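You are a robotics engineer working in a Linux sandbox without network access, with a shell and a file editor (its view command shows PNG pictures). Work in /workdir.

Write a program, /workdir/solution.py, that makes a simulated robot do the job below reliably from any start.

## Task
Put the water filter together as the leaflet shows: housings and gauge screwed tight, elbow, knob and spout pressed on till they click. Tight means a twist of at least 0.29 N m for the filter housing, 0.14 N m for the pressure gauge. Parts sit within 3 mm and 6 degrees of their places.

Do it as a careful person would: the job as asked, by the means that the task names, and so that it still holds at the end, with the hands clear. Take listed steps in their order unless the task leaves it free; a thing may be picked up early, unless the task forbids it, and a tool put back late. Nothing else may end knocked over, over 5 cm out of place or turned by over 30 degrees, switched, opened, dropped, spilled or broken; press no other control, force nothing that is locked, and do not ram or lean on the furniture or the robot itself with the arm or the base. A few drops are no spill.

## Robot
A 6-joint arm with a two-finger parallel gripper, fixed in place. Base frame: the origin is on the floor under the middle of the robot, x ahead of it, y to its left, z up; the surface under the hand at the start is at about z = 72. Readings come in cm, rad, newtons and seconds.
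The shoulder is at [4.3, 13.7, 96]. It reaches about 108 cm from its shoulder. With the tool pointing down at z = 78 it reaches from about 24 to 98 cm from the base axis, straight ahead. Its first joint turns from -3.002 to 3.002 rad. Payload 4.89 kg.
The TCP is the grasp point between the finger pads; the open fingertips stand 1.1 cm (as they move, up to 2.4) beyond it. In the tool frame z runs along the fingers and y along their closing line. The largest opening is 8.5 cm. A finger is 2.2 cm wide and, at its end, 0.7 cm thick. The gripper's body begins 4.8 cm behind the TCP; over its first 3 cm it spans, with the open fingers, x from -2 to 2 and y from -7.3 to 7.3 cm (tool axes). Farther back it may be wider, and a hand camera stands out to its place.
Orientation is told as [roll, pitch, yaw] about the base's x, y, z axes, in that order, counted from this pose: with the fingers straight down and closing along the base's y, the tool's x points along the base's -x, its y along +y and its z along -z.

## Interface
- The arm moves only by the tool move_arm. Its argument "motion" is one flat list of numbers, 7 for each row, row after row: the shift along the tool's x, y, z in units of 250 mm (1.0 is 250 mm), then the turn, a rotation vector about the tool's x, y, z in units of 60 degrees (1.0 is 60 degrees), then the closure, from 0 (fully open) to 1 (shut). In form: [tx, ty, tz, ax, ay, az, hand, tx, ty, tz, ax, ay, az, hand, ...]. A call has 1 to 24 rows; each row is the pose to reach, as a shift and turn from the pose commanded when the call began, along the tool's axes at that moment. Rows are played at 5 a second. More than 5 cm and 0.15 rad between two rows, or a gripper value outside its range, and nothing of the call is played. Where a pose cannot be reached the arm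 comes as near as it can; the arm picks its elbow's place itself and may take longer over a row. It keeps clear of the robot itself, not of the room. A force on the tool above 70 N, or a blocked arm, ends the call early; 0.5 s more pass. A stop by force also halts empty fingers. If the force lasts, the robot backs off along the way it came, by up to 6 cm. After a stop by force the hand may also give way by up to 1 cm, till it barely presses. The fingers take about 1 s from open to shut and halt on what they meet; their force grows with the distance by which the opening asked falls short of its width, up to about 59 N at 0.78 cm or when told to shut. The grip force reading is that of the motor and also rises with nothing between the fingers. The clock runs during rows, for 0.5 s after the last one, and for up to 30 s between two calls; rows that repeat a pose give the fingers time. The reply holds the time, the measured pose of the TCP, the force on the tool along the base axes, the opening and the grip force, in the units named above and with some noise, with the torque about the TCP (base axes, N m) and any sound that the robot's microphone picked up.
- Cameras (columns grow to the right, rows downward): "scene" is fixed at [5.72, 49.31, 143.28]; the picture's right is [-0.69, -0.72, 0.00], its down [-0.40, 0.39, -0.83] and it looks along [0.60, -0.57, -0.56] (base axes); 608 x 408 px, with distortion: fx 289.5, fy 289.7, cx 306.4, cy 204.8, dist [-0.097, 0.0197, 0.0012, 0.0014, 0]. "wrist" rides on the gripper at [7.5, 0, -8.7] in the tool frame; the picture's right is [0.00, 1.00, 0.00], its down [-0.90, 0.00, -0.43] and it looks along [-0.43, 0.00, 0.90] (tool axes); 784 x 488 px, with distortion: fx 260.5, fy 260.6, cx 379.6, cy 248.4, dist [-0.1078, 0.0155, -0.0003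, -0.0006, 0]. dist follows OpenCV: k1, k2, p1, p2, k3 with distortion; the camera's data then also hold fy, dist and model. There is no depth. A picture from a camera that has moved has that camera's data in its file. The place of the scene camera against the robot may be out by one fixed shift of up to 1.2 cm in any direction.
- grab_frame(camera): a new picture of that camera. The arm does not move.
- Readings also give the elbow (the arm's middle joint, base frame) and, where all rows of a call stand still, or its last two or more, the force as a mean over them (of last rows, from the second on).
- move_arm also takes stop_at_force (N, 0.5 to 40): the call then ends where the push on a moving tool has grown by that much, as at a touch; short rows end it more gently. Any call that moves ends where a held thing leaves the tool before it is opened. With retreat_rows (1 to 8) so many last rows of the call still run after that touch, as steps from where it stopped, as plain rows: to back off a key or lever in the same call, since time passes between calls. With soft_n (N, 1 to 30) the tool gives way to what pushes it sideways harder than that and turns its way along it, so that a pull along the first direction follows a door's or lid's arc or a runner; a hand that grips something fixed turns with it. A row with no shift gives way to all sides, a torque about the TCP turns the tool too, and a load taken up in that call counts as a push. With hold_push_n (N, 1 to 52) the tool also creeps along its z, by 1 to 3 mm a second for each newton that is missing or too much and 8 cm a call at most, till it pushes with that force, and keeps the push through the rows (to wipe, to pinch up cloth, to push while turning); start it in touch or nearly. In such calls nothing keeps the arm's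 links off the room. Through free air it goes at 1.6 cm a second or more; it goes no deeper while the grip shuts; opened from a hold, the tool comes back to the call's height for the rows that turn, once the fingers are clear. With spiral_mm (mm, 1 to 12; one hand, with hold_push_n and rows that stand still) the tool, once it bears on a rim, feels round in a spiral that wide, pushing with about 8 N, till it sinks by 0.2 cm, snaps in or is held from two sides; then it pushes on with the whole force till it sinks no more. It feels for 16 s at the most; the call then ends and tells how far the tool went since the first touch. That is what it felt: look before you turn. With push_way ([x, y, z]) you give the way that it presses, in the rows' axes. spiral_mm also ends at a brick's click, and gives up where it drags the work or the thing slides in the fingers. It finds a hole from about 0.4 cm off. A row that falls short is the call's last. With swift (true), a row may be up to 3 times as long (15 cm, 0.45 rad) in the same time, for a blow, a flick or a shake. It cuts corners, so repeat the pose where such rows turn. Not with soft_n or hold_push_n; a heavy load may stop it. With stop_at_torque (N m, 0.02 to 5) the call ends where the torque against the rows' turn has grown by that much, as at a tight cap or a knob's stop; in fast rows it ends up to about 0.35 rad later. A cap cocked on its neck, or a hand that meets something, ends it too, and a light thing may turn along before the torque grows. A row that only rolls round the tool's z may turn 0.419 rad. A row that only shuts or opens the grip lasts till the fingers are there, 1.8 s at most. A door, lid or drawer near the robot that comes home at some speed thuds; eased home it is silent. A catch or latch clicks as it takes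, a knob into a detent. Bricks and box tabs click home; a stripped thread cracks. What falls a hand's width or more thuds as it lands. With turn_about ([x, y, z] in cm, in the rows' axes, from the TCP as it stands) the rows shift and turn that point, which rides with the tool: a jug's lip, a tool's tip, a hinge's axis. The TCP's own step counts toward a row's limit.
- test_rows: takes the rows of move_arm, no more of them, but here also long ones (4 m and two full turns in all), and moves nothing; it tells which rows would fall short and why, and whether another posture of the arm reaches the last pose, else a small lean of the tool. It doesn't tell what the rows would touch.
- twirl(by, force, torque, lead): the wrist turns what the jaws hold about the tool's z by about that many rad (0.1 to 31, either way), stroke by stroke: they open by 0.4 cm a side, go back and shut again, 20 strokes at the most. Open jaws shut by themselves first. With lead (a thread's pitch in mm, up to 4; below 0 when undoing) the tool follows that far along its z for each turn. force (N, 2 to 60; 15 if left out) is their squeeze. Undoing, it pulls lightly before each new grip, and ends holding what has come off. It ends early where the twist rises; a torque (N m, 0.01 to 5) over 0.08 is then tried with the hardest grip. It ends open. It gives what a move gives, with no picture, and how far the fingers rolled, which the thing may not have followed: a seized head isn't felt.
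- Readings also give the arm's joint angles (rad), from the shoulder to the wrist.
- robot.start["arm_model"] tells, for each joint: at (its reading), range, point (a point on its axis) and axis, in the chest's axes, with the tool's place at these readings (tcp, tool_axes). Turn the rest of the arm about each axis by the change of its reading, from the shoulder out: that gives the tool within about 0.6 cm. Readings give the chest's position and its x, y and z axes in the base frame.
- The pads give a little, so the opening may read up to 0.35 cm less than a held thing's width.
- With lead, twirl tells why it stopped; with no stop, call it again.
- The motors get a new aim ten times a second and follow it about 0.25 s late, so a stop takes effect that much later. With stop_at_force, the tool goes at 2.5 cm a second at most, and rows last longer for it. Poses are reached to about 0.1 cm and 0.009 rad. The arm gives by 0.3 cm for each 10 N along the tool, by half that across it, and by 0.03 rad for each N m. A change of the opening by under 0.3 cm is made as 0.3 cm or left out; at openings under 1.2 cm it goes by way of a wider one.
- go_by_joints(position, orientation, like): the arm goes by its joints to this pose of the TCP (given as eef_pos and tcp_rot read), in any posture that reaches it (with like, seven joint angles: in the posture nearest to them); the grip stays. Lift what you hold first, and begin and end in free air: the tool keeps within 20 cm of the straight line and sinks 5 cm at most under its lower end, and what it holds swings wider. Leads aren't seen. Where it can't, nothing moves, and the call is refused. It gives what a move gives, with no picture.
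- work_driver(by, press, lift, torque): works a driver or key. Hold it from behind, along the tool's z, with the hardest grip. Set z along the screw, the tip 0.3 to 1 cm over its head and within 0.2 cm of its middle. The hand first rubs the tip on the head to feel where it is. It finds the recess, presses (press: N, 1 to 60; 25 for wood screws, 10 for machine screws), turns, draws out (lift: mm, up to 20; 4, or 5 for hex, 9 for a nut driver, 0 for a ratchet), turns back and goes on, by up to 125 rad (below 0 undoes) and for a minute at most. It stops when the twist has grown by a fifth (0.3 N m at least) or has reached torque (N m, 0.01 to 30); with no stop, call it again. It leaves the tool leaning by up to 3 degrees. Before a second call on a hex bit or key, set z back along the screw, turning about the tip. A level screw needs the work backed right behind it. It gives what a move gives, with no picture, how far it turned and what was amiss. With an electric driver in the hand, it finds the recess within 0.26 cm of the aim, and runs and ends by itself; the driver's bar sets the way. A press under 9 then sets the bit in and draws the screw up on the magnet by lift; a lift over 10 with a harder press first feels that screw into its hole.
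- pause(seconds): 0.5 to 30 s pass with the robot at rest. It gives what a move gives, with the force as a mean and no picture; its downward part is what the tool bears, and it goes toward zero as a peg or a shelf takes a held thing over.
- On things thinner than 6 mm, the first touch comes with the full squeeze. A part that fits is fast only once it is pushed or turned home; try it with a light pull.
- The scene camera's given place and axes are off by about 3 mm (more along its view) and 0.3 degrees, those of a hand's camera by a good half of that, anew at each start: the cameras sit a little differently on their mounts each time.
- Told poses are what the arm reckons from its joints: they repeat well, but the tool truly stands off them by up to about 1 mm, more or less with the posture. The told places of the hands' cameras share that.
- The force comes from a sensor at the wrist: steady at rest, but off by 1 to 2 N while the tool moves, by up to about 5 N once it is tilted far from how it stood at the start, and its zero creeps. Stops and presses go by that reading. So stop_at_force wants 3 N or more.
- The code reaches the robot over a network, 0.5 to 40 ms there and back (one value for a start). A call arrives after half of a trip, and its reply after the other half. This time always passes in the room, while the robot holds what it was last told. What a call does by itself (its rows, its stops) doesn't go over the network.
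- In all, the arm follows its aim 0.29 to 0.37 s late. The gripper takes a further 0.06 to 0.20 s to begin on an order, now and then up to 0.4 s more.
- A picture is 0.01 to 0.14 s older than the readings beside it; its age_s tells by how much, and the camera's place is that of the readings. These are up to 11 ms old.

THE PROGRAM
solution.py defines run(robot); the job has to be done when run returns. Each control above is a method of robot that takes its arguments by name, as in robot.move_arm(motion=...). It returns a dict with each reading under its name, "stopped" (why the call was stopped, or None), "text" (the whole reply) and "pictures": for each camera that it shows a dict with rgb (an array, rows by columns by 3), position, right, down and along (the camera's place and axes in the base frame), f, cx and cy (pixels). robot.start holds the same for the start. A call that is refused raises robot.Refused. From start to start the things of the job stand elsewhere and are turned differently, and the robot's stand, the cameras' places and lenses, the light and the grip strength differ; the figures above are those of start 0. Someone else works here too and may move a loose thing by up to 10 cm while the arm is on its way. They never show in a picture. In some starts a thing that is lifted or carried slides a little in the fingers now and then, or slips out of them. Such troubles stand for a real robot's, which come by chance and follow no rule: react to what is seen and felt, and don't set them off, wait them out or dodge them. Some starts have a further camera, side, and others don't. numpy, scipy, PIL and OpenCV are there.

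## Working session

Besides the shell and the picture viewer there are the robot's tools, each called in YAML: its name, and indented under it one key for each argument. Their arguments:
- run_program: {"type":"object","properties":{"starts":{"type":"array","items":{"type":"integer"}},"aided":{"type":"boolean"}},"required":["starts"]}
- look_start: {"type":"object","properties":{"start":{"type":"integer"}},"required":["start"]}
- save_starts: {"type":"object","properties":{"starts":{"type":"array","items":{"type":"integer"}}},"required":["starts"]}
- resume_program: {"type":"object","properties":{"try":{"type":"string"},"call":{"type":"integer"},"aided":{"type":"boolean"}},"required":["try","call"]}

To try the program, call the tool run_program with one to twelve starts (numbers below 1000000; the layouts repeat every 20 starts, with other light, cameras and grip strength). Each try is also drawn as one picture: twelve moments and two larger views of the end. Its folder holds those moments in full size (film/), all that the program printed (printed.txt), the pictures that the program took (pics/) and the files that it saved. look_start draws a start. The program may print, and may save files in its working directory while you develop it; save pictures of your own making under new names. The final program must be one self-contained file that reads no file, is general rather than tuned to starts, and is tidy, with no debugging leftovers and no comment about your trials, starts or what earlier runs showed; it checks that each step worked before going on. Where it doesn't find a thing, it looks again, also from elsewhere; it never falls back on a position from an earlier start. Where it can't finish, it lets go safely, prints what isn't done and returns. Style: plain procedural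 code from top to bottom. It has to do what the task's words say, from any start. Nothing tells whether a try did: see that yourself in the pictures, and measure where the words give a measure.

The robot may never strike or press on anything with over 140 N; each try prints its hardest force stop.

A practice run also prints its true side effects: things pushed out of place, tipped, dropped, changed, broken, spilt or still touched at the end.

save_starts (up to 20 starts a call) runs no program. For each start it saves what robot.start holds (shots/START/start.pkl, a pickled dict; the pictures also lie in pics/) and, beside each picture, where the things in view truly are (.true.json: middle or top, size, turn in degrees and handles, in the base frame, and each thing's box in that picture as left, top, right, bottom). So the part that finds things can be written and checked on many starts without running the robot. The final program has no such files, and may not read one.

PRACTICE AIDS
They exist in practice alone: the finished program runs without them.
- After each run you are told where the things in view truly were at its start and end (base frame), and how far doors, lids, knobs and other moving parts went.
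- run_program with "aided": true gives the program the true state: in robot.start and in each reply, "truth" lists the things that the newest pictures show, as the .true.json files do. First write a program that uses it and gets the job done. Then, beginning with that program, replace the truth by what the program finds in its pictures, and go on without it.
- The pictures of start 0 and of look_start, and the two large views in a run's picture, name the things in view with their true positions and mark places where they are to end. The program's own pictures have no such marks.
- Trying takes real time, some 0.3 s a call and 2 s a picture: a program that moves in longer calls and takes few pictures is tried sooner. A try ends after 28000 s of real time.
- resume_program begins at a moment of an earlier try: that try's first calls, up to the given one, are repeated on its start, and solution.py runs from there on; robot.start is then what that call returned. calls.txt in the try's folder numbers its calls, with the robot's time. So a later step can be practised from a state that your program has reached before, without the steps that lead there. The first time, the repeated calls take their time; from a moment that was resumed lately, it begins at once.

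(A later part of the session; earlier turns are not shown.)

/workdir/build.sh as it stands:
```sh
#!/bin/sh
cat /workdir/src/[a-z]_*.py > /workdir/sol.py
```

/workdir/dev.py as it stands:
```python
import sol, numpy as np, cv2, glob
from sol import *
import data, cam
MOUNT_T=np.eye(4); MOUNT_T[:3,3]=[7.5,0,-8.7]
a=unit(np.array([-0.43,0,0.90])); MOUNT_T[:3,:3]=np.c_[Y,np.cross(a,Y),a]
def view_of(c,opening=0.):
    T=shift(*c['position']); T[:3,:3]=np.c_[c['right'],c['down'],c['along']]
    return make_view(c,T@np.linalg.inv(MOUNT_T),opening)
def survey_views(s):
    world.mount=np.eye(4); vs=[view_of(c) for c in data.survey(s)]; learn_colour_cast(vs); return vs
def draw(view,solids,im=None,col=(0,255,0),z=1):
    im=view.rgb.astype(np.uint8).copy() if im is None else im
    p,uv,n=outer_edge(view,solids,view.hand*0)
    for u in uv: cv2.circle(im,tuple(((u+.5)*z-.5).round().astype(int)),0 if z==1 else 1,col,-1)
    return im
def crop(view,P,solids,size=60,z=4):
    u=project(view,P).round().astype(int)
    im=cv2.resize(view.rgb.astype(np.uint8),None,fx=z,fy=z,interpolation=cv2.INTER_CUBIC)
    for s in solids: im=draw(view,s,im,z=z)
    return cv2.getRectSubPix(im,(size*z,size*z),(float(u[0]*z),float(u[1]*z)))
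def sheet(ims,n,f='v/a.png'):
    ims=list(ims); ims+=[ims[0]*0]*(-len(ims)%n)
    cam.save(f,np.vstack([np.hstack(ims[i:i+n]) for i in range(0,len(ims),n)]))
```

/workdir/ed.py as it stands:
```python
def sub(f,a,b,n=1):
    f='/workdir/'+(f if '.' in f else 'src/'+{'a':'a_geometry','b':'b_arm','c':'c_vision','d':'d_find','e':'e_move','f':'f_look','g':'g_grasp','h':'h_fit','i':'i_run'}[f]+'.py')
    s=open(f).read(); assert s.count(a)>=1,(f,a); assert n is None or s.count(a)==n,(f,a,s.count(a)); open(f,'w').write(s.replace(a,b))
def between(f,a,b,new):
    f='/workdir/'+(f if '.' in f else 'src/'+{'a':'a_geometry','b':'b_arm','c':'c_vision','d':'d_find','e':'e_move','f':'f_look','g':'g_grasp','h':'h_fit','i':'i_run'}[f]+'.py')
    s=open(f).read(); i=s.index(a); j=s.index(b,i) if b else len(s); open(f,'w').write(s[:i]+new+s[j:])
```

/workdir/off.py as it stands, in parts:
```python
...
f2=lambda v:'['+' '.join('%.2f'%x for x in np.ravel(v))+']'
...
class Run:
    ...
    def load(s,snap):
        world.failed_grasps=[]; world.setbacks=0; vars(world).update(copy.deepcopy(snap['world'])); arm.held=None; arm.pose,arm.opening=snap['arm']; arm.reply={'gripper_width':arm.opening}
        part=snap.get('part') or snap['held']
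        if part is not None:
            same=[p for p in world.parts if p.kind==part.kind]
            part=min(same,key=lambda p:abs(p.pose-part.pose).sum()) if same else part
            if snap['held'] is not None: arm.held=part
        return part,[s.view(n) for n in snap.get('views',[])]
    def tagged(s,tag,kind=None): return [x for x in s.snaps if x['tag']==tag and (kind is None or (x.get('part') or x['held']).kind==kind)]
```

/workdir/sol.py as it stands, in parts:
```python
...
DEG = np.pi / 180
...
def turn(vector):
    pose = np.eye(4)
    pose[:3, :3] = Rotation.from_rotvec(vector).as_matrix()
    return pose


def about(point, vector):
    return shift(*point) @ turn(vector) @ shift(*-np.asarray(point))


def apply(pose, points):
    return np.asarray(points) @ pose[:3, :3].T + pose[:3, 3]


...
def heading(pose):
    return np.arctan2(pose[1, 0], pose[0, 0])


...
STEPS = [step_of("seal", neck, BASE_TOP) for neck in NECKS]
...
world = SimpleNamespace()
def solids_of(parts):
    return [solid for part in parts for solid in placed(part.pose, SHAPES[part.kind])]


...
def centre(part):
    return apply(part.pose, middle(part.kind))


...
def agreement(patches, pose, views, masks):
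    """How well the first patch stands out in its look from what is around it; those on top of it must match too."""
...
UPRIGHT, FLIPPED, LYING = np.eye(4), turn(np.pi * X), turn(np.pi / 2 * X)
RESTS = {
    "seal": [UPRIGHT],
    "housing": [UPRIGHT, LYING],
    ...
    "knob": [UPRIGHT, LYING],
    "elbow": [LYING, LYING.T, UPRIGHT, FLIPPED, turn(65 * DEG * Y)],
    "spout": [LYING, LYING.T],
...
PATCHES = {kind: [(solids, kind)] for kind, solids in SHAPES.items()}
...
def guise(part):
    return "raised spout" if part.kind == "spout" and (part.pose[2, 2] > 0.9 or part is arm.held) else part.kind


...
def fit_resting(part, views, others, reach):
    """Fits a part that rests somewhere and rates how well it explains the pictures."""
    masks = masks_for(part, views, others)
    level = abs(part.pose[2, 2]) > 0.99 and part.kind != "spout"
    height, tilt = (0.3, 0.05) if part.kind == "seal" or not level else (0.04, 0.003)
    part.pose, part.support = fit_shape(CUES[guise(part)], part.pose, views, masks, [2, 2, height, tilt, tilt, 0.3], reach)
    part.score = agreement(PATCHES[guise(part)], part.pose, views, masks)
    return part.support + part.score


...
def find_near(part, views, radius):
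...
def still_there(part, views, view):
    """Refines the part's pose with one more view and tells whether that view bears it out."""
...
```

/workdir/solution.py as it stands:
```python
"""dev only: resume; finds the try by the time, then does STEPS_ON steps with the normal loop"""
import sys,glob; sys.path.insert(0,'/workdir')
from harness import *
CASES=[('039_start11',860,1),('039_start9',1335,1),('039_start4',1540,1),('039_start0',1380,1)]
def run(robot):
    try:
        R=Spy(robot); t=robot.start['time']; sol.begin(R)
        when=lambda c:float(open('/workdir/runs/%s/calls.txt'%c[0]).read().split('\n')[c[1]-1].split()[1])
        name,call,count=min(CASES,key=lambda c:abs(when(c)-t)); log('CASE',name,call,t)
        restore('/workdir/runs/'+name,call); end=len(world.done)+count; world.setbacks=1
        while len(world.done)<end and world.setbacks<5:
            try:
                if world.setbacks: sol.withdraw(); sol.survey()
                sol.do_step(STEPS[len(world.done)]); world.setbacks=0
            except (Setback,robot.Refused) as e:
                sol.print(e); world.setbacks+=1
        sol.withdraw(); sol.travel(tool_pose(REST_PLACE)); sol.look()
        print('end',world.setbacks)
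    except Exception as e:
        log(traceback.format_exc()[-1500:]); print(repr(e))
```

```bash
cd /workdir; ./L 040 | grep -v '^BASE\|^WITHDRAW\|^SURVEY\|^STEP' | cut -c1-150 | uniq -c -w 9; grep -A3 -B3 hold_push runs/040_start11/log.txt | grep -v '#   e' | sed 's/.push_way[^}]*//' | cut -c1-170 | head -20
```

```text
      1 /workdir/runs/040_start11
      1 CASE 039_start11 860 1503.0
      1    soft1.87 knob2.51 elbo2.30 hous2.26 hous2.30 hous1.89 gaug1.81 spou1.11
      1 INSPECT 2s softener c[73.46 -42.80 73.93] tilt 91.1 head 85.5 ERR[0.06 -0.10 0.03] ttilt 90.0 tyaw -94.0 merit 2.04 sup 0.72 agr 0.76 [20, 21, 22]
     11 PLAN none 0.2s
      1 DRAG True
      1 INSPECT 2s softener c[73.37 -42.39 73.86] tilt 91.6 head 87.4 ERR[0.07 -0.09 -0.04] ttilt 90.0 tyaw -92.0 merit 1.78 sup 0.55 agr 0.74 [23, 24, 25]
     11 PLAN none 0.2s
      1 DRAG True
      1 INSPECT 2s softener c[73.39 -41.53 73.85] tilt 92.0 head 87.8 ERR[0.09 -0.03 -0.05] ttilt 90.0 tyaw 88.0 merit 1.88 sup 0.56 agr 0.78 [26, 27, 28]
     11 PLAN none 0.2s
      1 DRAG True
      1 INSPECT 2s softener c[72.68 -41.83 73.96] tilt 91.5 head 88.1 ERR[0.08 -0.03 -0.04] ttilt 90.0 tyaw 88.0 merit 1.88 sup 0.58 agr 0.77 [29, 30, 31]
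     11 PLAN none 0.3s
      1 DRAG True
      1 INSPECT 2s softener c[73.20 -41.29 73.81] tilt 91.5 head 88.4 ERR[0.10 -0.09 -0.09] ttilt 90.0 tyaw 88.0 merit 1.86 sup 0.52 agr 0.80 [32, 33, 34]
     11 PLAN none 0.2s
      1 DRAG True
      1 INSPECT 2s softener c[73.17 -40.30 73.88] tilt 91.9 head 88.3 ERR[0.07 -0.00 -0.02] ttilt 90.0 tyaw 89.0 merit 1.99 sup 0.65 agr 0.81 [35, 36, 37]
      3 PLAN none 0.2s
      1 PLAN 2.1s hold [0.00 0.00 2.10] cost 1.51 tilt 30 spin -1 -> [48.00 0.93 73.95] tilt 30 spin -89
      1 PLAN none 0.2s
      1 PLAN 0.3s hold [0.00 0.00 8.40] cost 0.34 tilt 35 spin -90 -> [58.00 7.68 72.00] tilt 55 spin -30
      1 HOVER True softener c[73.19 -40.30 73.69] tilt 91.5 head 88.5 ERR[0.09 0.00 -0.21] ttilt 90.0 tyaw 89.0 sup 0.66 agr 0.84/0.82 38
      1 REF softener c[73.19 -40.30 73.69] tilt 91.5 head 88.5 ERR[0.09 -0.10 -0.21] ttilt 90.0 tyaw 89.0 w 3.77
      1 GRIP 40 kept softener c[48.00 -4.40 76.94] tilt 90.2 head -0.3 ERR[-0.10 -0.10 -0.16] ttilt 91.0 tyaw 1.0
      1 INSPECT 2s softener c[48.03 -4.21 73.93] tilt 91.0 head 0.5 ERR[0.03 -0.01 -0.07] ttilt 90.0 tyaw 0.0 merit 2.11 sup 0.67 agr 0.84 [41, 42, 43]
      1 PLAN none 0.2s
      1 PLAN 0.3s hold [0.00 0.00 8.40] cost 0.34 tilt 35 spin -89 -> [58.00 7.68 72.00] tilt 56 spin -30
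      1 HOVER True softener c[48.02 -4.17 73.78] tilt 90.6 head 0.3 ERR[0.02 0.03 -0.22] ttilt 90.0 tyaw 0.0 sup 0.67 agr 0.88/0.86 44
      1 REF softener c[48.06 -4.17 73.78] tilt 90.6 head 0.3 ERR[-0.04 0.03 -0.12] ttilt 90.0 tyaw 0.0 w 3.77
      1 GRIP 46 kept softener c[58.09 7.65 80.24] tilt 0.2 head 60.0 ERR[0.09 -0.05 0.04] ttilt 177.0 tyaw 76.0
      1 INSPECT 2s softener c[58.16 7.59 77.20] tilt 0.1 head -0.0 merit 1.90 sup 0.68 agr 0.74 [47, 48, 49]
      1 PLAN 0.1s hold [0.00 0.00 8.40] cost 0.01 tilt 0 spin 0 -> [80.01 -0.36 77.05] tilt 0 spin -15
      1 HOVER True softener c[58.18 7.57 77.16] tilt 0.1 head -0.3 sup 0.72 agr 0.80/0.76 50
      1 REF softener c[58.18 7.58 77.16] tilt 0.1 head -0.0 ERR[-0.02 -0.02 -0.14] ttilt 180.0 tyaw 76.0 w 3.77
      1 GRIP 52 CHANGED from softener c[79.98 -0.34 87.58] tilt 0.3 head -15.0 ERR[-0.12 0.06 2.78] ttilt 179.0 tyaw 60.0 to softener c[79.99 -0.32 84.62] til
      1 LANDED 76.97
    #914 21 {'stop_at_force': 4.0} [73.54 -41.20 77.90] r [-40.11 0.17 0.00] F [-0.50 -1.10 1.20] M [0.17 -0.08 0.01] w 0.0 41.6 stopped in row 21: the force on the tool 
    #915 17 {'hold_push_n': 4, } [73.56 -38.72 76.40] r [-40.11 0.11 0.00] F [-0.50 -1.80 0.80] M [0.23 -0.07 -0.02] w 0.0 41.6  
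    #916 2  [73.54 -39.38 81.44] r [-40.11 0.11 0.00] F [-0.70 -1.50 0.20] M [0.17 -0.07 -0.01] w 0.0 41.7  
--
    #931 21 {'stop_at_force': 4.0} [73.36 -40.83 77.88] r [-39.99 0.00 0.00] F [-0.60 -1.40 1.10] M [0.22 -0.09 0.03] w 0.0 41.4 stopped in row 21: the force on the tool 
    #932 17 {'hold_push_n': 4, } [73.43 -38.34 76.94] r [-39.99 0.00 0.00] F [-0.70 -1.60 0.70] M [0.22 -0.08 0.02] w 0.0 41.5  
    #933 2  [73.40 -38.99 81.99] r [-39.99 -0.11 0.00] F [-1.00 -1.40 -0.10] M [0.13 -0.12 0.04] w 0.0 42.2  
--
    #945 21 {'stop_at_force': 4.0} [73.36 -39.95 77.88] r [-40.11 0.11 0.00] F [0.00 -1.60 1.50] M [0.19 -0.08 -0.02] w 0.0 41.7 stopped in row 21: the force on the tool 
    #946 17 {'hold_push_n': 4, } [72.43 -37.67 77.16] r [-40.11 0.17 0.00] F [-0.20 -1.70 0.30] M [0.20 -0.05 0.01] w 0.0 41.5  
    #947 2  [72.68 -38.21 82.07] r [-39.99 0.17 0.00] F [-0.50 -1.10 -0.50] M [0.05 -0.08 0.00] w 0.0 42.1  
--
    #959 21 {'stop_at_force': 4.0} [72.64 -40.25 77.85] r [-39.76 0.00 -0.11] F [0.20 -1.40 0.90] M [0.13 -0.01 -0.04] w 0.0 42.1 stopped in row 21: the force on the tool
    #960 17 {'hold_push_n': 4, } [73.60 -37.90 76.89] r [-39.76 0.00 -0.11] F [-0.30 -1.70 0.30] M [0.19 -0.05 -0.01] w 0.0 42.2  
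    #961 2  [73.31 -38.52 81.90] r [-39.94 -0.11 -0.11] F [-0.50 -1.00 -0.30] M [0.07 -0.08 0.01] w 0.0 41.3  
--
    #975 21 {'stop_at_force': 4.0} [73.26 -39.68 77.87] r [-40.11 -0.29 -0.11] F [-0.30 -1.40 1.80] M [0.19 -0.07 0.01] w 0.0 42.0 stopped in row 21: the force on the too
    #976 17 {'hold_push_n': 4, } [73.24 -37.23 77.19] r [-40.11 -0.29 -0.11] F [-0.50 -1.30 0.30] M [0.16 -0.09 0.01] w 0.0 41.1  
    #977 2  [73.28 -37.89 82.20] r [-39.99 -0.29 -0.11] F [-0.70 -1.50 0.40] M [0.21 -0.08 0.00] w 0.0 41.2  
```

resume_program:
  try: "039_start9"
  call: 1335
  aided: true

```text
start 9: the program ran to its end; ended at 2858 s after 297 calls; force stops 0; side effects: none; picture: runs/041_start9/film.png
truly, at the start (base frame, cm): filter base middle [71.0, 8.0, 75.4], turned -86.0 degrees; housing seal middle [56.9, 45.8, 73.6], turned -92.0 degrees; sediment cartridge middle [84.9, -17.6, 77.2], turned 92.0 degrees; housing seal middle [56.7, 38.7, 73.6], turned -92.0 degrees; carbon cartridge middle [67.5, -29.7, 77.8], turned 145.0 degrees; housing seal middle [56.4, 31.6, 73.6], turned -92.0 degrees; softener cartridge middle [71.9, -19.6, 77.8], turned 25.0 degrees; filter housing middle [71.9, 46.1, 79.0], turned -121.0 degrees; filter housing middle [64.7, 38.4, 79.0], turned -92.0 degrees; filter housing middle [53.3, 16.8, 74.8], turned 141.0 degrees; inlet elbow middle [61.1, -17.0, 73.5], turned 105.0 degrees; pressure gauge middle [51.6, 0.6, 73.7], turned 143.0 degrees; valve knob middle [74.2, -29.1, 73.7], turned -141.0 degrees; swan spout middle [66.8, -36.3, 72.8], turned -9.0 degrees; draining tray middle [61.5, -20.9, 72.9], turned -94.0 degrees
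truly, at the end (base frame, cm): filter base middle [71.1, 7.9, 75.4], turned -87.0 degrees; housing seal middle [74.4, -0.7, 75.7], turned -57.0 degrees; sediment cartridge middle [73.3, 16.9, 82.3], turned 126.0 degrees; housing seal middle [73.9, 8.1, 75.7], turned -115.0 degrees; carbon cartridge middle [73.8, 8.1, 82.3], turned 180.0 degrees; housing seal middle [73.4, 16.9, 75.7], turned -137.0 degrees; softener cartridge middle [74.4, -0.6, 82.3], turned 40.0 degrees; filter housing middle [73.9, 8.1, 82.4], turned -165.0 degrees; filter housing middle [73.3, 16.9, 82.4], turned -104.0 degrees; filter housing middle [74.4, -0.7, 82.4], turned 105.0 degrees; inlet elbow middle [61.1, -17.0, 73.5], turned 105.0 degrees; pressure gauge middle [66.4, 12.1, 77.5], turned 146.0 degrees; valve knob middle [66.9, 3.3, 76.9], turned -129.0 degrees; swan spout middle [66.8, -36.3, 72.8], turned -9.0 degrees; leaflet middle [89.2, 12.4, 85.3], turned -90.0 degrees
the knob cannot be brought upright
end 0
```

resume_program:
  try: "039_start4"
  call: 1540
  aided: true

```text
start 4: the program ran to its end; ended at 2852 s after 120 calls; force stops 0; side effects: none; picture: runs/042_start4/film.png
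truly, at the start (base frame, cm): filter base middle [86.0, -6.5, 75.4], turned -95.0 degrees; housing seal middle [72.9, 30.0, 73.6], turned -90.0 degrees; sediment cartridge middle [95.7, -42.2, 77.2], turned 158.0 degrees; housing seal middle [72.9, 22.8, 73.6], turned -90.0 degrees; carbon cartridge middle [82.2, -44.3, 77.8], turned 165.0 degrees; housing seal middle [73.0, 15.7, 73.6], turned -90.0 degrees; softener cartridge middle [83.7, -33.9, 77.8], turned 18.0 degrees; filter housing middle [84.9, 30.4, 79.0], turned -90.0 degrees; filter housing middle [80.9, 22.9, 79.0], turned -90.0 degrees; filter housing middle [65.7, -6.3, 74.8], turned 141.0 degrees; inlet elbow middle [98.3, -31.3, 72.9], turned -15.0 degrees; pressure gauge middle [71.7, -52.8, 73.7], turned 25.0 degrees; valve knob middle [78.0, -25.9, 73.7], turned 145.0 degrees; swan spout middle [84.2, -50.2, 72.8], turned -3.0 degrees; draining tray middle [78.7, -35.6, 72.9], turned -90.0 degrees
truly, at the end (base frame, cm): filter base middle [86.0, -6.5, 75.4], turned -94.0 degrees; housing seal middle [88.1, -15.5, 75.7], turned -88.0 degrees; sediment cartridge middle [89.5, 2.1, 82.3], turned 81.0 degrees; carbon cartridge middle [88.8, -6.8, 82.3], turned 176.0 degrees; housing seal middle [89.4, 2.1, 75.7], turned -93.0 degrees; softener cartridge middle [88.1, -15.5, 82.3], turned 67.0 degrees; filter housing middle [89.5, 2.1, 82.4], turned -114.0 degrees; filter housing middle [88.1, -15.5, 82.4], turned 148.0 degrees; filter housing middle [88.8, -6.7, 82.4], turned 149.0 degrees; inlet elbow middle [82.6, 5.7, 77.4], turned -98.0 degrees; pressure gauge middle [82.0, -1.8, 77.5], turned 40.0 degrees; valve knob middle [81.3, -10.5, 76.9], turned 35.0 degrees; swan spout middle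 [84.2, -50.2, 72.8], turned -3.0 degrees; draining tray middle [77.4, 22.9, 72.7], turned -90.0 degrees
end 0
```

resume_program:
  try: "039_start0"
  call: 1380
  aided: true

```text
start 0: the program ran to its end; ended at 2617 s after 116 calls; force stops 0; side effects: none; picture: runs/043_start0/film.png
truly, at the start (base frame, cm): filter base middle [81.6, 14.9, 75.4], turned -91.0 degrees; housing seal middle [68.0, 49.6, 73.6], turned -87.0 degrees; sediment cartridge middle [78.5, -8.3, 77.8], turned -18.0 degrees; housing seal middle [68.4, 42.5, 73.6], turned -87.0 degrees; carbon cartridge middle [72.8, -20.7, 77.8], turned -150.0 degrees; housing seal middle [68.7, 35.4, 73.6], turned -87.0 degrees; softener cartridge middle [67.9, 21.3, 77.2], turned 59.0 degrees; filter housing middle [56.4, 21.3, 74.8], turned -161.0 degrees; filter housing middle [76.4, 42.9, 79.0], turned -87.0 degrees; filter housing middle [77.6, 50.5, 75.4], turned -108.0 degrees; inlet elbow middle [67.2, 12.4, 72.9], turned 160.0 degrees; pressure gauge middle [87.6, -20.6, 73.6], turned 65.0 degrees; valve knob middle [67.4, -7.6, 73.7], turned -1.0 degrees; swan spout middle [78.8, -30.9, 72.8], turned 174.0 degrees
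truly, at the end (base frame, cm): filter base middle [81.5, 14.9, 75.4], turned -91.0 degrees; housing seal middle [84.3, 14.9, 75.7], turned -88.0 degrees; sediment cartridge middle [84.4, 23.6, 82.3], turned 141.0 degrees; housing seal middle [84.3, 6.1, 75.7], turned -65.0 degrees; carbon cartridge middle [84.3, 14.8, 82.3], turned -121.0 degrees; housing seal middle [84.5, 23.7, 75.7], turned -115.0 degrees; softener cartridge middle [84.2, 6.1, 82.3], turned 45.0 degrees; filter housing middle [84.4, 23.7, 82.4], turned 179.0 degrees; filter housing middle [84.3, 14.9, 82.4], turned 158.0 degrees; filter housing middle [84.2, 6.1, 82.4], turned 158.0 degrees; inlet elbow middle [67.2, 12.4, 72.9], turned 160.0 degrees; pressure gauge middle [77.2, 19.3, 77.5], turned -30.0 degrees; valve knob middle [77.1, 10.5, 76.9], turned -70.0 degrees; swan spout middle [78.8, -30.9, 72.8], turned 174.0 degrees
end 0
```

```bash
cd /workdir; for r in 041 042 043; do ./L $r | grep -v '^BASE\|^WITHDRAW\|^SURVEY\|^STEP' | cut -c1-150 | uniq -c -w 9; done
```

```text
      1 /workdir/runs/041_start9
      1 CASE 039_start9 1335 2299.1
      1 ONSEAT 0s knob best 0.15 []
      1    knob2.21 elbo2.33 spou1.19
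      1 MOUTH 0.212
      1 INSPECT 2s knob c[71.37 2.96 77.03] tilt 88.4 head 87.8 ERR[-0.03 -0.04 0.03] ttilt 86.0 tyaw 78.0 merit 1.98 sup 0.69 agr 0.88 [20, 21, 22]
     10 PLAN none 0.5s
      1 DRAG True
      1 MOUTH 0.145
      1 INSPECT 2s knob c[71.72 3.22 76.98] tilt 85.9 head 100.0 ERR[0.02 -0.08 -0.02] ttilt 86.0 tyaw 91.0 merit 1.81 sup 0.65 agr 0.87 [23, 24, 25]
     10 PLAN none 0.7s
      1 DRAG True
      1 MOUTH 0.157
      1 INSPECT 2s knob c[71.59 3.16 76.98] tilt 85.7 head 97.4 ERR[-0.01 -0.04 -0.02] ttilt 86.0 tyaw 89.0 merit 1.81 sup 0.65 agr 0.88 [26, 27, 28]
     10 PLAN none 0.6s
      1 DRAG True
      1 MOUTH 0.155
      1 INSPECT 2s knob c[71.38 3.13 76.97] tilt 85.7 head 94.1 ERR[-0.02 -0.07 -0.03] ttilt 86.0 tyaw 84.0 merit 1.83 sup 0.65 agr 0.89 [29, 30, 31]
     10 PLAN none 0.6s
      1 DRAG True
      1 MOUTH 0.104
      1 INSPECT 2s knob c[71.31 3.19 76.97] tilt 87.1 head 103.3 ERR[0.01 -0.01 -0.03] ttilt 86.0 tyaw 93.0 merit 1.97 sup 0.69 agr 0.87 [32, 33, 34]
     10 PLAN none 0.7s
      1 DRAG True
      1 MOUTH 0.109
      1 INSPECT 2s knob c[71.01 3.98 77.00] tilt 89.5 head 117.3 ERR[0.01 -0.12 -0.00] ttilt 90.0 tyaw -71.0 merit 2.00 sup 0.70 agr 0.86 [35, 36, 37]
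     10 PLAN none 0.7s
      1 DRAG True
      1 MOUTH 0.098
      1 INSPECT 2s knob c[70.18 5.33 77.01] tilt 87.4 head 112.9 ERR[-0.02 -0.07 0.01] ttilt 86.0 tyaw -65.0 merit 1.97 sup 0.68 agr 0.86 [38, 39, 40]
     10 PLAN none 0.8s
      1 DRAG True
      1 MOUTH -0.059
      1 INSPECT 2s knob c[69.10 5.84 77.00] tilt 83.4 head -55.5 ERR[-0.10 -0.06 -0.00] ttilt 86.0 tyaw -56.0 merit 1.98 sup 0.74 agr 0.82 [41, 42, 43]
      3 PLAN none 0.8s
      1 PLAN 0.8s hold [0.00 0.00 1.30] cost 1.19 tilt 24 spin 32 -> [58.00 -1.32 73.50] tilt 28 spin -87
      1 PLAN 0.3s hold [0.00 0.00 1.30] cost 0.79 tilt 45 spin -90 -> [66.95 3.24 75.90] tilt 45 spin -12
      1 HOVER True knob c[69.12 5.88 76.97] tilt 83.7 head -56.0 ERR[-0.08 -0.02 -0.03] ttilt 86.0 tyaw -56.0 sup 0.76 agr 0.91/0.87 44
      1 REF knob c[69.11 5.91 76.97] tilt 83.7 head -56.0 ERR[-0.09 -0.09 -0.03] ttilt 86.0 tyaw -57.0 w 2.91
      1 GRIP 46 kept knob c[57.95 -2.41 76.50] tilt 89.8 head -179.6 ERR[0.05 0.09 -0.00] ttilt 92.0 tyaw 180.0
      1 PRINT the knob cannot be brought upright
      1 ONSEAT 1s knob best 0.15 []
      1    knob2.47 elbo2.30 spou1.19
      1 MOUTH 0.064
      1 INSPECT 2s knob c[58.59 -2.36 73.49] tilt 84.1 head 0.3 ERR[-0.01 0.04 -0.01] ttilt 86.0 tyaw 179.0 merit 2.52 sup 0.80 agr 0.91 [72, 73, 74]
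      1 PLAN 0.3s hold [0.00 0.00 1.30] cost 0.79 tilt 45 spin -90 -> [66.97 3.22 75.90] tilt 39 spin -12
      1 HOVER True knob c[58.59 -2.36 73.47] tilt 83.7 head 0.2 ERR[-0.01 0.04 -0.03] ttilt 86.0 tyaw 179.0 sup 0.80 agr 0.93/0.93 75
      1 REF knob c[58.66 -2.36 73.47] tilt 83.7 head 0.2 ERR[0.06 -0.06 -0.03] ttilt 86.0 tyaw 179.0 w 2.97
      1 GRIP 77 kept knob c[66.98 3.23 81.53] tilt 0.2 head 78.3 ERR[-0.02 0.03 0.03] ttilt 2.0 tyaw -126.0
      1 NOTE 1619 6 None [-2.10 1.00 0.70] stopped in row 2: it sank and bears again, or is h
      1 LANDED 75.98
      1 NOTE 1625 None snap [-5.10 0.50 12.10] 
      1 PRESSED snap
      1 /workdir/runs/042_start4
      1 CASE 039_start4 1540 2656.9
      1    elbo2.26 spou1.13
      1 INSPECT 4s elbow c[104.65 -33.76 72.90] tilt 91.8 head -23.1 ERR[-0.05 0.04 -0.00] ttilt 90.0 tyaw 155.0 merit 2.35 sup 0.67 agr 0.85 [20, 21, 22]
      3 PLAN none 0.1s
      1 PLAN 0.1s hold [0.00 0.00 1.60] cost 3.30 tilt 35 spin -24 -> [67.50 2.33 73.00] tilt 39 spin 0
      1 PLAN 0.3s hold [0.65 0.00 2.40] cost 1.30 tilt 45 spin -90 -> [82.50 5.02 75.90] tilt 45 spin -4
      1 HOVER True elbow c[104.62 -33.74 72.96] tilt 92.1 head -22.8 ERR[-0.08 0.06 0.06] ttilt 90.0 tyaw 155.0 sup 0.68 agr 0.81/0.84 23
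      1 REF elbow c[104.65 -33.69 72.96] tilt 92.1 head -22.8 ERR[-0.15 0.11 0.06] ttilt 90.0 tyaw 155.0 w 3.23
      1 GRIP 25 kept elbow c[67.94 0.80 76.01] tilt 90.2 head -0.1 ERR[-0.16 0.00 0.01] ttilt 88.0 tyaw 178.0
      1 INSPECT 4s elbow c[68.14 0.85 72.92] tilt 91.7 head 0.1 ERR[-0.16 0.05 0.02] ttilt 90.0 tyaw 179.0 merit 2.40 sup 0.72 agr 0.84 [26, 27, 28]
      1 PLAN 0.3s hold [0.65 0.00 2.40] cost 1.55 tilt 45 spin -91 -> [82.50 5.02 75.90] tilt 47 spin -4
      1 HOVER True elbow c[68.14 0.85 72.90] tilt 92.2 head -0.0 ERR[-0.16 0.05 0.00] ttilt 90.0 tyaw 179.0 sup 0.74 agr 0.87/0.86 29
      1 REF elbow c[68.16 0.85 72.90] tilt 92.2 head -0.0 ERR[-0.14 0.05 0.00] ttilt 90.0 tyaw 179.0 w 3.33
      1 GRIP 31 kept elbow c[82.53 5.52 82.00] tilt 0.3 head 85.0 ERR[0.03 -0.18 0.00] ttilt 2.0 tyaw -98.0
      1 LANDED 75.93
      1 NOTE 1652 None snap [0.50 0.30 25.20] 
      1 PRESSED snap
      1 /workdir/runs/043_start0
      1 CASE 039_start0 1380 2402.9
      1 ONSEAT 1s knob best 0.16 []
      1    knob2.39 elbo2.29 spou1.11
      1 MOUTH -0.494
      1 INSPECT 3s knob c[68.03 -7.20 73.71] tilt 180.0 head 0.0 ERR[0.03 -0.00 0.01] ttilt 180.0 tyaw 2.0 merit 2.33 sup 0.71 agr 0.87 [20, 21, 22]
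      4 PLAN none 2.9s
      1 PLAN 1.2s hold [0.00 0.00 1.30] cost 1.12 tilt 35 spin -76 -> [48.00 3.51 74.20] tilt 56 spin -82
      1 PLAN 0.3s hold [0.00 0.00 1.30] cost 0.82 tilt 45 spin 90 -> [77.05 10.53 75.90] tilt 45 spin -1
      1 HOVER True knob c[68.03 -7.23 73.73] tilt 180.0 head 0.0 ERR[0.03 -0.03 0.03] ttilt 180.0 tyaw 2.0 sup 0.72 agr 0.87/0.88 23
      1 REF knob c[68.02 -7.23 73.73] tilt 180.0 head 0.0 ERR[0.02 -0.03 0.03] ttilt 180.0 tyaw 2.0 w 2.96
      1 GRIP 25 kept knob c[47.92 4.60 77.19] tilt 90.1 head 0.1 ERR[-0.08 0.00 -0.01] ttilt 90.0 tyaw 0.0
      1 MOUTH 0.111
      1 INSPECT 2s knob c[48.48 4.16 73.48] tilt 84.5 head 0.0 ERR[-0.02 -0.04 -0.02] ttilt 86.0 tyaw 1.0 merit 2.52 sup 0.78 agr 0.91 [26, 27, 28]
      1 PLAN 0.4s hold [0.00 0.00 1.30] cost 0.82 tilt 45 spin 90 -> [77.05 10.53 75.90] tilt 40 spin -1
      1 HOVER True knob c[48.49 4.16 73.42] tilt 84.1 head -0.1 ERR[-0.01 -0.04 -0.08] ttilt 86.0 tyaw 1.0 sup 0.81 agr 0.95/0.94 29
      1 REF knob c[48.52 4.16 73.42] tilt 84.1 head -0.1 ERR[0.02 -0.04 -0.08] ttilt 86.0 tyaw 1.0 w 2.96
      1 GRIP 31 kept knob c[77.09 10.53 81.54] tilt 0.1 head -90.4 ERR[0.09 -0.07 0.04] ttilt 2.0 tyaw -68.0
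      1 NOTE 1478 6 None [-2.50 -6.70 6.20] 
      1 LANDED 75.96
      1 NOTE 1488 None snap [-5.40 -7.40 27.60] 
      1 PRESSED snap
```

```bash
cd /workdir && for f in runs/0[34]*/log.txt; do grep -v '^    [#p]' $f | grep -B3 '^GRIP.*elbow c.*8[12]\.[0-9]*\] tilt [0-2]\.' | awk -v f=$f '/^REF/{w=$NF} /^GRIP/{for(i=1;i<=NF;i++){if($i=="head")h=$(i+1); if($i=="tyaw")t=$(i+1); if($i=="ttilt")tt=$(i+1)}; printf "%s %.1f (tilt %s w %s)\n", substr(f,6,12), t+180-h, tt, w}'; done | column -c 200; for f in runs/0[34]*/log.txt; do grep '^REF spout.*82\.[0-9]*\]' $f | awk '{for(i=1;i<=NF;i++){if($i=="head")h=$(i+1); if($i=="tyaw")t=$(i+1)}; d=(t-h-90+720+180)%360-180; printf "%.1f ", d}'; done
```

```text
-0.4 2.9 2.7 -4.0 -0.4 0.8 -0.7 0.6 0.1 -0.7 0.5 -0.2 -0.6 0.4 -0.4 0.2 -0.1 -0.1 0.1 -0.6 1.1 -0.5 0.5 -0.4 -0.5 0.5 bash: column: command not found
```

```bash
cd /workdir && for f in runs/0[34]*/log.txt; do grep -v '^    [#p]' $f | grep -B3 '^GRIP.*elbow c.*8[12]\.[0-9]*\] tilt [0-2]\.' | awk -v f=$f '/^REF/{w=$NF; rt=$7} /^GRIP/{for(i=1;i<=NF;i++){if($i=="head")h=$(i+1); if($i=="tyaw")t=$(i+1); if($i=="ttilt")tt=$(i+1)}; printf "%s %.1f (t%s w%s from %s) | ", substr(f,6,11), t+180-h, tt, w, rt}'; done
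```

```text
031_start26 1.5 (t0.0 w2.0 from 0.0) | 031_start31 -0.2 (t0.0 w3.28 from 0.1) | 031_start32 -1.6 (t0.0 w3.27 from 0.0) | 031_start35 0.2 (t0.0 w3.27 from 0.3) | 031_start38 -0.8 (t0.0 w3.28 from 0.2) | 031_start39 -1.0 (t0.0 w3.28 from 0.2) | 032_start28 1.3 (t1.0 w3.28 from 0.0) | 033_start28 0.7 (t1.0 w3.28 from 0.0) | 033_start38 -0.3 (t0.0 w3.28 from 0.0) | 035_start44 -0.6 (t0.0 w2.01 from 0.0) | 035_start48 -1.1 (t0.0 w3.32 from 0.0) | 035_start52 -0.7 (t0.0 w3.28 from 0.4) | 035_start56 -1.3 (t0.0 w3.29 from 0.0) | 035_start57 0.6 (t1.0 w3.29 from 0.0) | 035_start58 0.0 (t1.0 w3.28 from 0.1) | 037_start48 -1.2 (t1.0 w3.32 from 0.0) | 038_start15 -4.0 (t2.0 w3.33 from 91.9) | 038_start2/ -3.7 (t2.0 w3.31 from 91.8) | 038_start6/ -0.1 (t0.0 w3.27 from 0.0) | 038_start8/ -0.5 (t0.0 w3.28 from 0.1) | 039_start11 -0.6 (t0.0 w3.29 from 0.3) | 039_start12 -2.9 (t1.0 w3.31 from 89.8) | 039_start19 -3.9 (t3.0 w3.32 from 92.9) | 039_start9/ -3.5 (t3.0 w3.33 from 92.5) | 042_start4/ -3.0 (t2.0 w3.33 from 92.2) | 
```

```bash
cd /workdir && cp sol.py solution.py && cat > t39.py <<'E'
from off import *
ims=[]
for pre in ('042','039_start0','039_start9','039_start4','039_start11','039_start12','039_start19'):
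    R=Run(pre)
    if pre=='042': print(len(R.files),max(R.V))
    for S in R.tagged('hover','elbow')[:3]:
        if pre=='042': R.files=R.files[-max(R.V):]
        part,views=R.load(S); T=[t for t in S['truth'] if 'elbow' in t['name']][0]
        print(pre,T['centre'],T['tilt'],T['yaw'],'axis z %.1f outlet z %.1f side %.0f'%(*np.degrees(np.arcsin(part.pose[2,[2,0]])),part.pose[2,1]))
        if T['tilt']>10 and len(ims)<20: ims+=[crop(v,centre(part),[solids_of([part])],size=72,z=4) for v in views]
print(T)
sheet(ims[:4]+ims[8:12]+ims[16:],4)
E
python3 t39.py
```

```text
33 32
042 [104.7, -33.8, 72.9] 90 155.0 axis z -2.1 outlet z -3.9 side 1
042 [68.3, 0.8, 72.9] 90 179.0 axis z -2.2 outlet z -1.8 side 1
039_start0 [67.1, 12.4, 72.9] 90 160.0 axis z -1.4 outlet z -2.7 side -1
039_start0 [67.1, 12.4, 72.9] 90 160.0 axis z -1.4 outlet z -2.8 side -1
039_start0 [67.1, 12.4, 72.9] 90 160.0 axis z -1.3 outlet z -2.8 side -1
039_start9 [61.1, -17.0, 73.5] 90 105.0 axis z -4.1 outlet z -2.0 side -1
039_start9 [58.9, -3.4, 72.9] 90 -138.0 axis z -2.5 outlet z -2.2 side 1
039_start4 [98.3, -31.3, 72.9] 90 -15.0 axis z -1.5 outlet z 0.1 side -1
039_start11 [76.1, -38.2, 72.9] 90 141.0 axis z -1.1 outlet z -5.0 side -1
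039_start11 [76.1, -38.2, 72.9] 90 141.0 axis z 0.9 outlet z -4.3 side -1
039_start11 [52.2, 2.0, 73.6] 0 -120.0 axis z 89.7 outlet z -0.3 side 0
039_start12 [80.8, -29.9, 73.5] 90 -17.0 axis z 0.1 outlet z -1.7 side -1
039_start12 [77.7, -30.9, 73.5] 90 83.0 axis z 0.2 outlet z -2.2 side 1
039_start19 [56.6, 2.0, 72.9] 90 -103.0 axis z 1.4 outlet z -3.2 side -1
039_start19 [57.6, 1.1, 72.9] 90 -35.0 axis z -2.9 outlet z -1.4 side 1
{'name': 'inlet elbow', 'centre': [57.6, 1.1, 72.9], 'size': [3.3, 2.0, 3.2], 'yaw': -35.0, 'tilt': 90, 'foot_top_z': [71.8, 74.1]}
```

View /workdir/v/a.png

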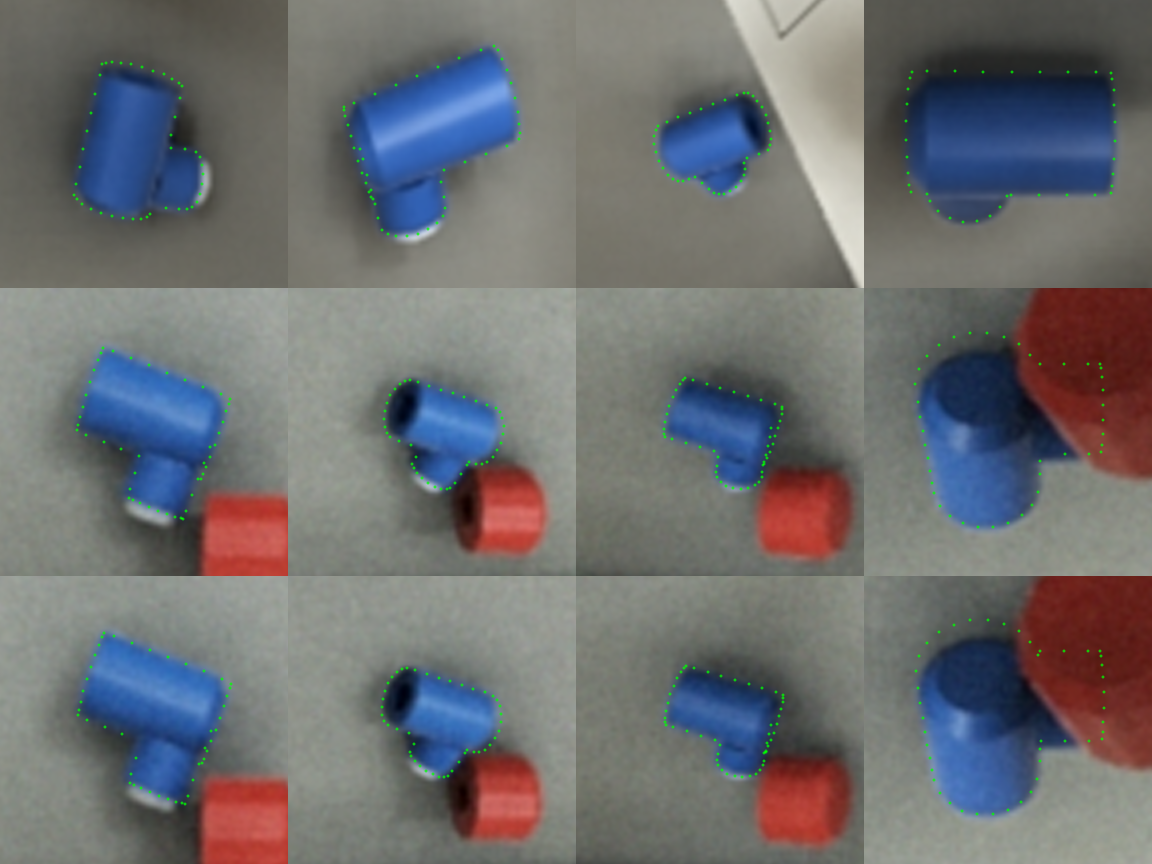

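```bash
cd /workdir && cat > e3.py <<'E'
from ed import *
sub('d','''RESTS = {
    "seal"''','''ELBOW_ON_SIDE = [turn(5.5 * DEG * Y) @ LYING, turn(5.5 * DEG * Y) @ LYING.T]
RESTS = {
    "seal"''')
sub('d','''    "elbow": [LYING, LYING.T, UPRIGHT,''','''    "elbow": [*ELBOW_ON_SIDE, UPRIGHT,''')
sub('d','''    """Fits a part that rests somewhere and rates how well it explains the pictures."""''','''    """Fits a part that rests somewhere and rates how well it explains the pictures.

    The slant of an elbow that lies flat follows from its shape more closely than pictures can tell it.
    """''')
sub('d','''    part.score = agreement(PATCHES[guise(part)], part.pose, views, masks)
    return part.support''','''    for rest in ELBOW_ON_SIDE if part.kind == "elbow" else []:
        if part.pose[2, :3] @ rest[2, :3] > np.cos(8 * DEG):
            part.pose = about(centre(part), np.cross(part.pose[:3, :3] @ rest[2, :3], Z)) @ part.pose
    part.score = agreement(PATCHES[guise(part)], part.pose, views, masks)
    return part.support''')
E
python3 e3.py; ./build.sh; cat > t40.py <<'E'
from off import *
for pre in ('039_start0','039_start9','039_start4','039_start11','039_start12','039_start19'):
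    R=Run(pre)
    for S in R.tagged('hover','elbow')[:2]:
        part,views=R.load(S); world.done=STEPS[:len(world.done)]; T=[t for t in S['truth'] if 'elbow' in t['name']][0]
        vars(part).update(vars(find_near(part,views[:3],12))); ok=still_there(part,views[:3],views[3])
        print(pre,ok,f2(apply(part.pose,(0.65,0,1.6))-T['centre']),T['tilt'],'%.1f'%((np.degrees(heading(part.pose))-T['yaw'])%360-180),'axis z %.1f outlet z %.1f side %.0f'%(*np.degrees(np.arcsin(part.pose[2,[2,0]])),part.pose[2,1]))
E
python3 t40.py; cat rd.sh; cat dry.py | head -60
```

```text
039_start0 True [-0.02 -0.03 -0.03] 90 -0.2 axis z -0.0 outlet z -5.5 side -1
039_start0 True [-0.01 -0.02 -0.03] 90 -0.5 axis z -0.0 outlet z -5.5 side -1
039_start9 True [0.02 -0.13 0.03] 90 -2.1 axis z -0.0 outlet z -5.5 side -1
039_start9 True [0.00 0.00 -0.01] 90 0.5 axis z -0.0 outlet z -5.5 side 1
039_start4 True [0.09 -0.02 -0.03] 90 0.5 axis z -0.0 outlet z -5.5 side -1
039_start11 True [-0.07 -0.01 0.01] 90 -0.1 axis z 0.0 outlet z -5.5 side -1
039_start11 True [-0.06 -0.02 -0.06] 90 -0.9 axis z 0.0 outlet z -5.5 side -1
039_start12 True [0.01 -0.01 -0.09] 90 -0.9 axis z -0.0 outlet z -5.5 side -1
039_start12 True [0.15 -0.11 -0.03] 90 0.9 axis z 0.0 outlet z -5.5 side 1
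039_start19 True [0.11 -0.01 -0.03] 90 -1.0 axis z 0.0 outlet z -5.5 side -1
039_start19 True [-0.09 -0.12 -0.04] 90 1.5 axis z -0.0 outlet z -5.5 side 1
export OMP_NUM_THREADS=1; (python3 dry.py $(seq 0 9) > v/o1 2>&1 & python3 dry.py $(seq 10 19) > v/o2 2>&1; wait); cat v/o1 v/o2
"""kinematic dry run of the planner on the 20 layouts"""
from dev import *
import time,sys,pickle,traceback
f2=lambda v:'['+' '.join('%.0f'%x for x in np.ravel(v))+']'
NAME={'seal':'housing seal','housing':'filter housing','gauge':'gauge','knob':'knob','elbow':'elbow','spout':'spout','sediment':'sediment','carbon':'carbon','softener':'softener'}
OUT=[]; ROWS=[0]
def play(poses,**k):
    if len(poses): arm.pose=arm.measured=poses[-1]
    ROWS[0]+=len(poses)+2.5
    arm.reply={'gripper_width':arm.held.hold.width if arm.held else arm.opening,'contact_force':[0,0,0]}; return True
def inspect(part):
    vp=viewpoints(spread_points(part),3,part)
    if len(vp)<3: OUT.append('**%d views'%len(vp))
    for p in vp: travel(p); set_opening(0)
    return []
tl=lambda P:'%.0f/%.0f'%(np.degrees(np.arccos(np.clip(-P[2,2],-1,1))),np.degrees(lean_and_spin(P)[1]))
import cam
def pick(part,grasp,views):
    set_opening(grasp.hold.opening); travel(grasp.pose@shift(z=-APPROACH)); move(grasp.pose)
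    part.grip,part.hold=np.linalg.inv(grasp.pose)@part.pose,grasp.hold; arm.held=part; set_opening(grasp.hold.grip)
    if VERB or part.kind in KEYED: OUT.append('h%d %s'%([h is grasp.hold for h in HANDLES[part.kind]].index(True),tl(grasp.pose)))
def set_down(goal):
    sol.lift(); travel(holding_at(shift(z=LIFT)@goal)); move(holding_at(goal)); OUT.append('(down %s%s)'%('U' if goal[2,2]>.9 else 'L',f2(goal[:2,3]))); let_go()
def slide_on(step):
    move(at_height(LANDING[step.kind]))
    if step.kind in KEYED: OUT.append('on '+tl(arm.pose))
def fin(step):
    if step.kind in THREADS:
        lo,hi=free_sweep(step)
        if hi-lo<70*DEG: OUT.append('**sweep %.0f'%np.degrees(hi-lo))
    if step.kind in THREADS: back_away()
for n,f in dict(play=play,inspect=inspect,pick=pick,set_down=set_down,slide_on=slide_on,seat_seal=lambda *a:0,screw_home=fin,press_home=lambda st:OUT.append('press '+tl(arm.pose)),look=lambda:None,check_grip=lambda v:None,follow_base=lambda:travel(tool_pose((min(world.base[0,3]-2,86),world.base[1,3],103)))).items(): setattr(sol,n,f)
VERB=0
_dc=sol.push_clear
def dc(p): r=_dc(p); OUT.append('(drag %s)'%r); return r
sol.push_clear=dc
def setup(s):
    T=data.truth(s); vars(world).update(pickle.load(open(f'v/w{s}.pk','rb'))); world.mount=np.eye(4); world.sample_view=make_view(cam.load('start0/pics/000_wrist.png'),tool_pose((52.58,19.32,106.91)),0.)
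    world.parts=pickle.load(open(f'v/p{s}.pk','rb')); world.done=[]; world.failed_grasps=[]; world.setbacks=0
    for p in world.parts:
        tt=min([t for t in T if NAME[p.kind] in t['name']],key=lambda t:np.linalg.norm(t['c']-centre(p)))
        if np.linalg.norm(centre(p)-tt['c'])>1.5 or (p.kind in CARTRIDGES and p.pose[2,2]<.9):
            print('  fixed',s,p.kind,centre(p).round(),tt['c']); p.pose=shift(*tt['c'])@(LYING if tt['tilt']>45 else UPRIGHT)@shift(*-middle(p.kind))
    vars(arm).update(held=None,opening=0,pose=tool_pose((58,10,106)),camera_seat=MOUNT_T); play([arm.pose])
def scatter(s,kind,rng):
    part=[p for p in world.parts if p.kind==kind][0]
    for _ in range(500):
        xy=rng.uniform((50,world.low[1]+4),(min(world.high[0]-5,97),20))
        if np.hypot(*xy)>106: continue
        rest={'elbow':[LYING,LYING.T][rng.integers(2)],'spout':[LYING,LYING.T][rng.integers(2)],'housing':LYING}.get(kind,UPRIGHT)
        if kind in CARTRIDGES+['gauge','knob'] and rng.random()<.3: rest=LYING
        pose=shift(*xy,float(floor_under(np.r_[xy,0.])))@resting(kind,rest,rng.uniform(0,7))
        pts=outline_points(placed(pose,SHAPES[kind]))
        if distance(pts+.05*Z,obstacles(but=part)+floors()[1:]).min()>0 and distance(centre(SimpleNamespace(kind=kind,pose=pose))[None],world.leaflet+base_solids()).min()>3 and not(abs(xy[1]-world.leaflet[1][0][1,3])<21 and xy[0]>world.base[0,3]): part.pose=pose; return part
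if __name__=='__main__' and sys.argv[1]=='r':
  for s in map(int,sys.argv[3:]):
    setup(s); saved=pickle.dumps(world.parts); rng=np.random.default_rng(s)
    for kind in sys.argv[2].split(','):
        n=[st.kind for st in STEPS].index(kind); world.done=STEPS[:n]; world.parts=[p for p in pickle.loads(saved) if p.kind in [st.kind for st in STEPS[n:]]]
        if kind=='housing': world.parts=[p for p in world.parts if p.kind!='housing' or p is [q for q in world.parts if q.kind=='housing'][0]]
```

```bash
cd /workdir; sh rd.sh 2>&1 | cut -c1-200 | grep -i '\*\*\|error\|fail\|Setback\|cannot' | head; awk 'length>120{c++} END{print c" long"}' sol.py; awk 'length>120{print FILENAME":"FNR": "$0}' src/*.py
```

```text
17 long
src/d_find.py:134:     beige, edges = (fuse(views, [likeness(view, kind) for view in views], masks, points)[0] for kind in ("tray", "edge"))
src/d_find.py:168:             pieces = [(solids, height, kind) for height in (top * np.array([0.15, 0.45, 0.75, 0.97]) if top > 8 else [level])]
src/d_find.py:176:     on_tray, on_base = (distance(level, solids) < -0.25 for solids in ([tray[0] for tray in world.trays], base_solids()[:1]))
src/d_find.py:228:     places = CHANCE.choice(points, len(turns), p=odds / odds.sum()) - turns.apply(CHANCE.choice(probes(kind)[:50], len(turns)))
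src/d_find.py:238:             order = order[(np.linalg.norm(places[order] - places[order[0]], axis=1) > 1.5) | (axes[order] @ axes[order[0]] < 0.8)]
src/d_find.py:241:         places, turns = places[kin] + jolts[0], Rotation.from_rotvec(jolts[1] * 2 / abs(probes(kind)).max()) * turns[kin]
src/d_find.py:268:     part.pose, part.support = fit_shape(CUES[guise(part)], part.pose, views, masks, [2, 2, height, tilt, tilt, 0.3], reach)
src/e_move.py:145:     return [up @ start, tool_pose(CHANCE.uniform((50, -15, 96), (75, 25, 112)), CHANCE.uniform(-2, 2)), down @ goal, goal]
src/f_look.py:50:         poses = np.array([tool_pose(spot + (x, y, height) - 22 * lean * outward, spin * DEG, lean * np.cross(outward, Z))
src/f_look.py:171:     return max(guesses + [knob], key=lambda guess: fit_resting(guess, views, others, 0.8) + 0.05 * guess.pose[2, 2] ** 8)
src/g_grasp.py:13:     return SimpleNamespace(point=np.array(point, float), width=width, grip=max(width - squeeze, 0), opening=width + slack,
src/g_grasp.py:30:     **{kind: [handle(height * Z, 3.9, 0.4, Z, cost=cost) for height, cost in ((8.4, 0), (7.0, 0.2), (3.5, 0.2), (2.1, 0))]
src/g_grasp.py:63:                 found += [SimpleNamespace(hold=hold, pose=shift(*rise * up) @ pose, cost=hold.cost + rise + closing[2] ** 2)
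src/g_grasp.py:79:         gap = min(gap, clearance(np.array([shift(z=up) @ pose for up in np.linspace(0, rise, 4)]), closed, solids).min())
src/g_grasp.py:87:     goals = np.array([goal for goal in goals if distance(apply(goal, shape) + 0.3 * Z, solids, 1.0).min() > 0.1]).reshape(-1, 4, 4)
src/g_grasp.py:259:     return [shift(*place) @ resting(part.kind, rest, yaw) for place, rest, yaw in product(free_places(part), rests, yaws)]
src/h_fit.py:94:     """Bears down harder and harder, giving way sideways, till there is a click or the hand slides. Tells if it clicked."""
```

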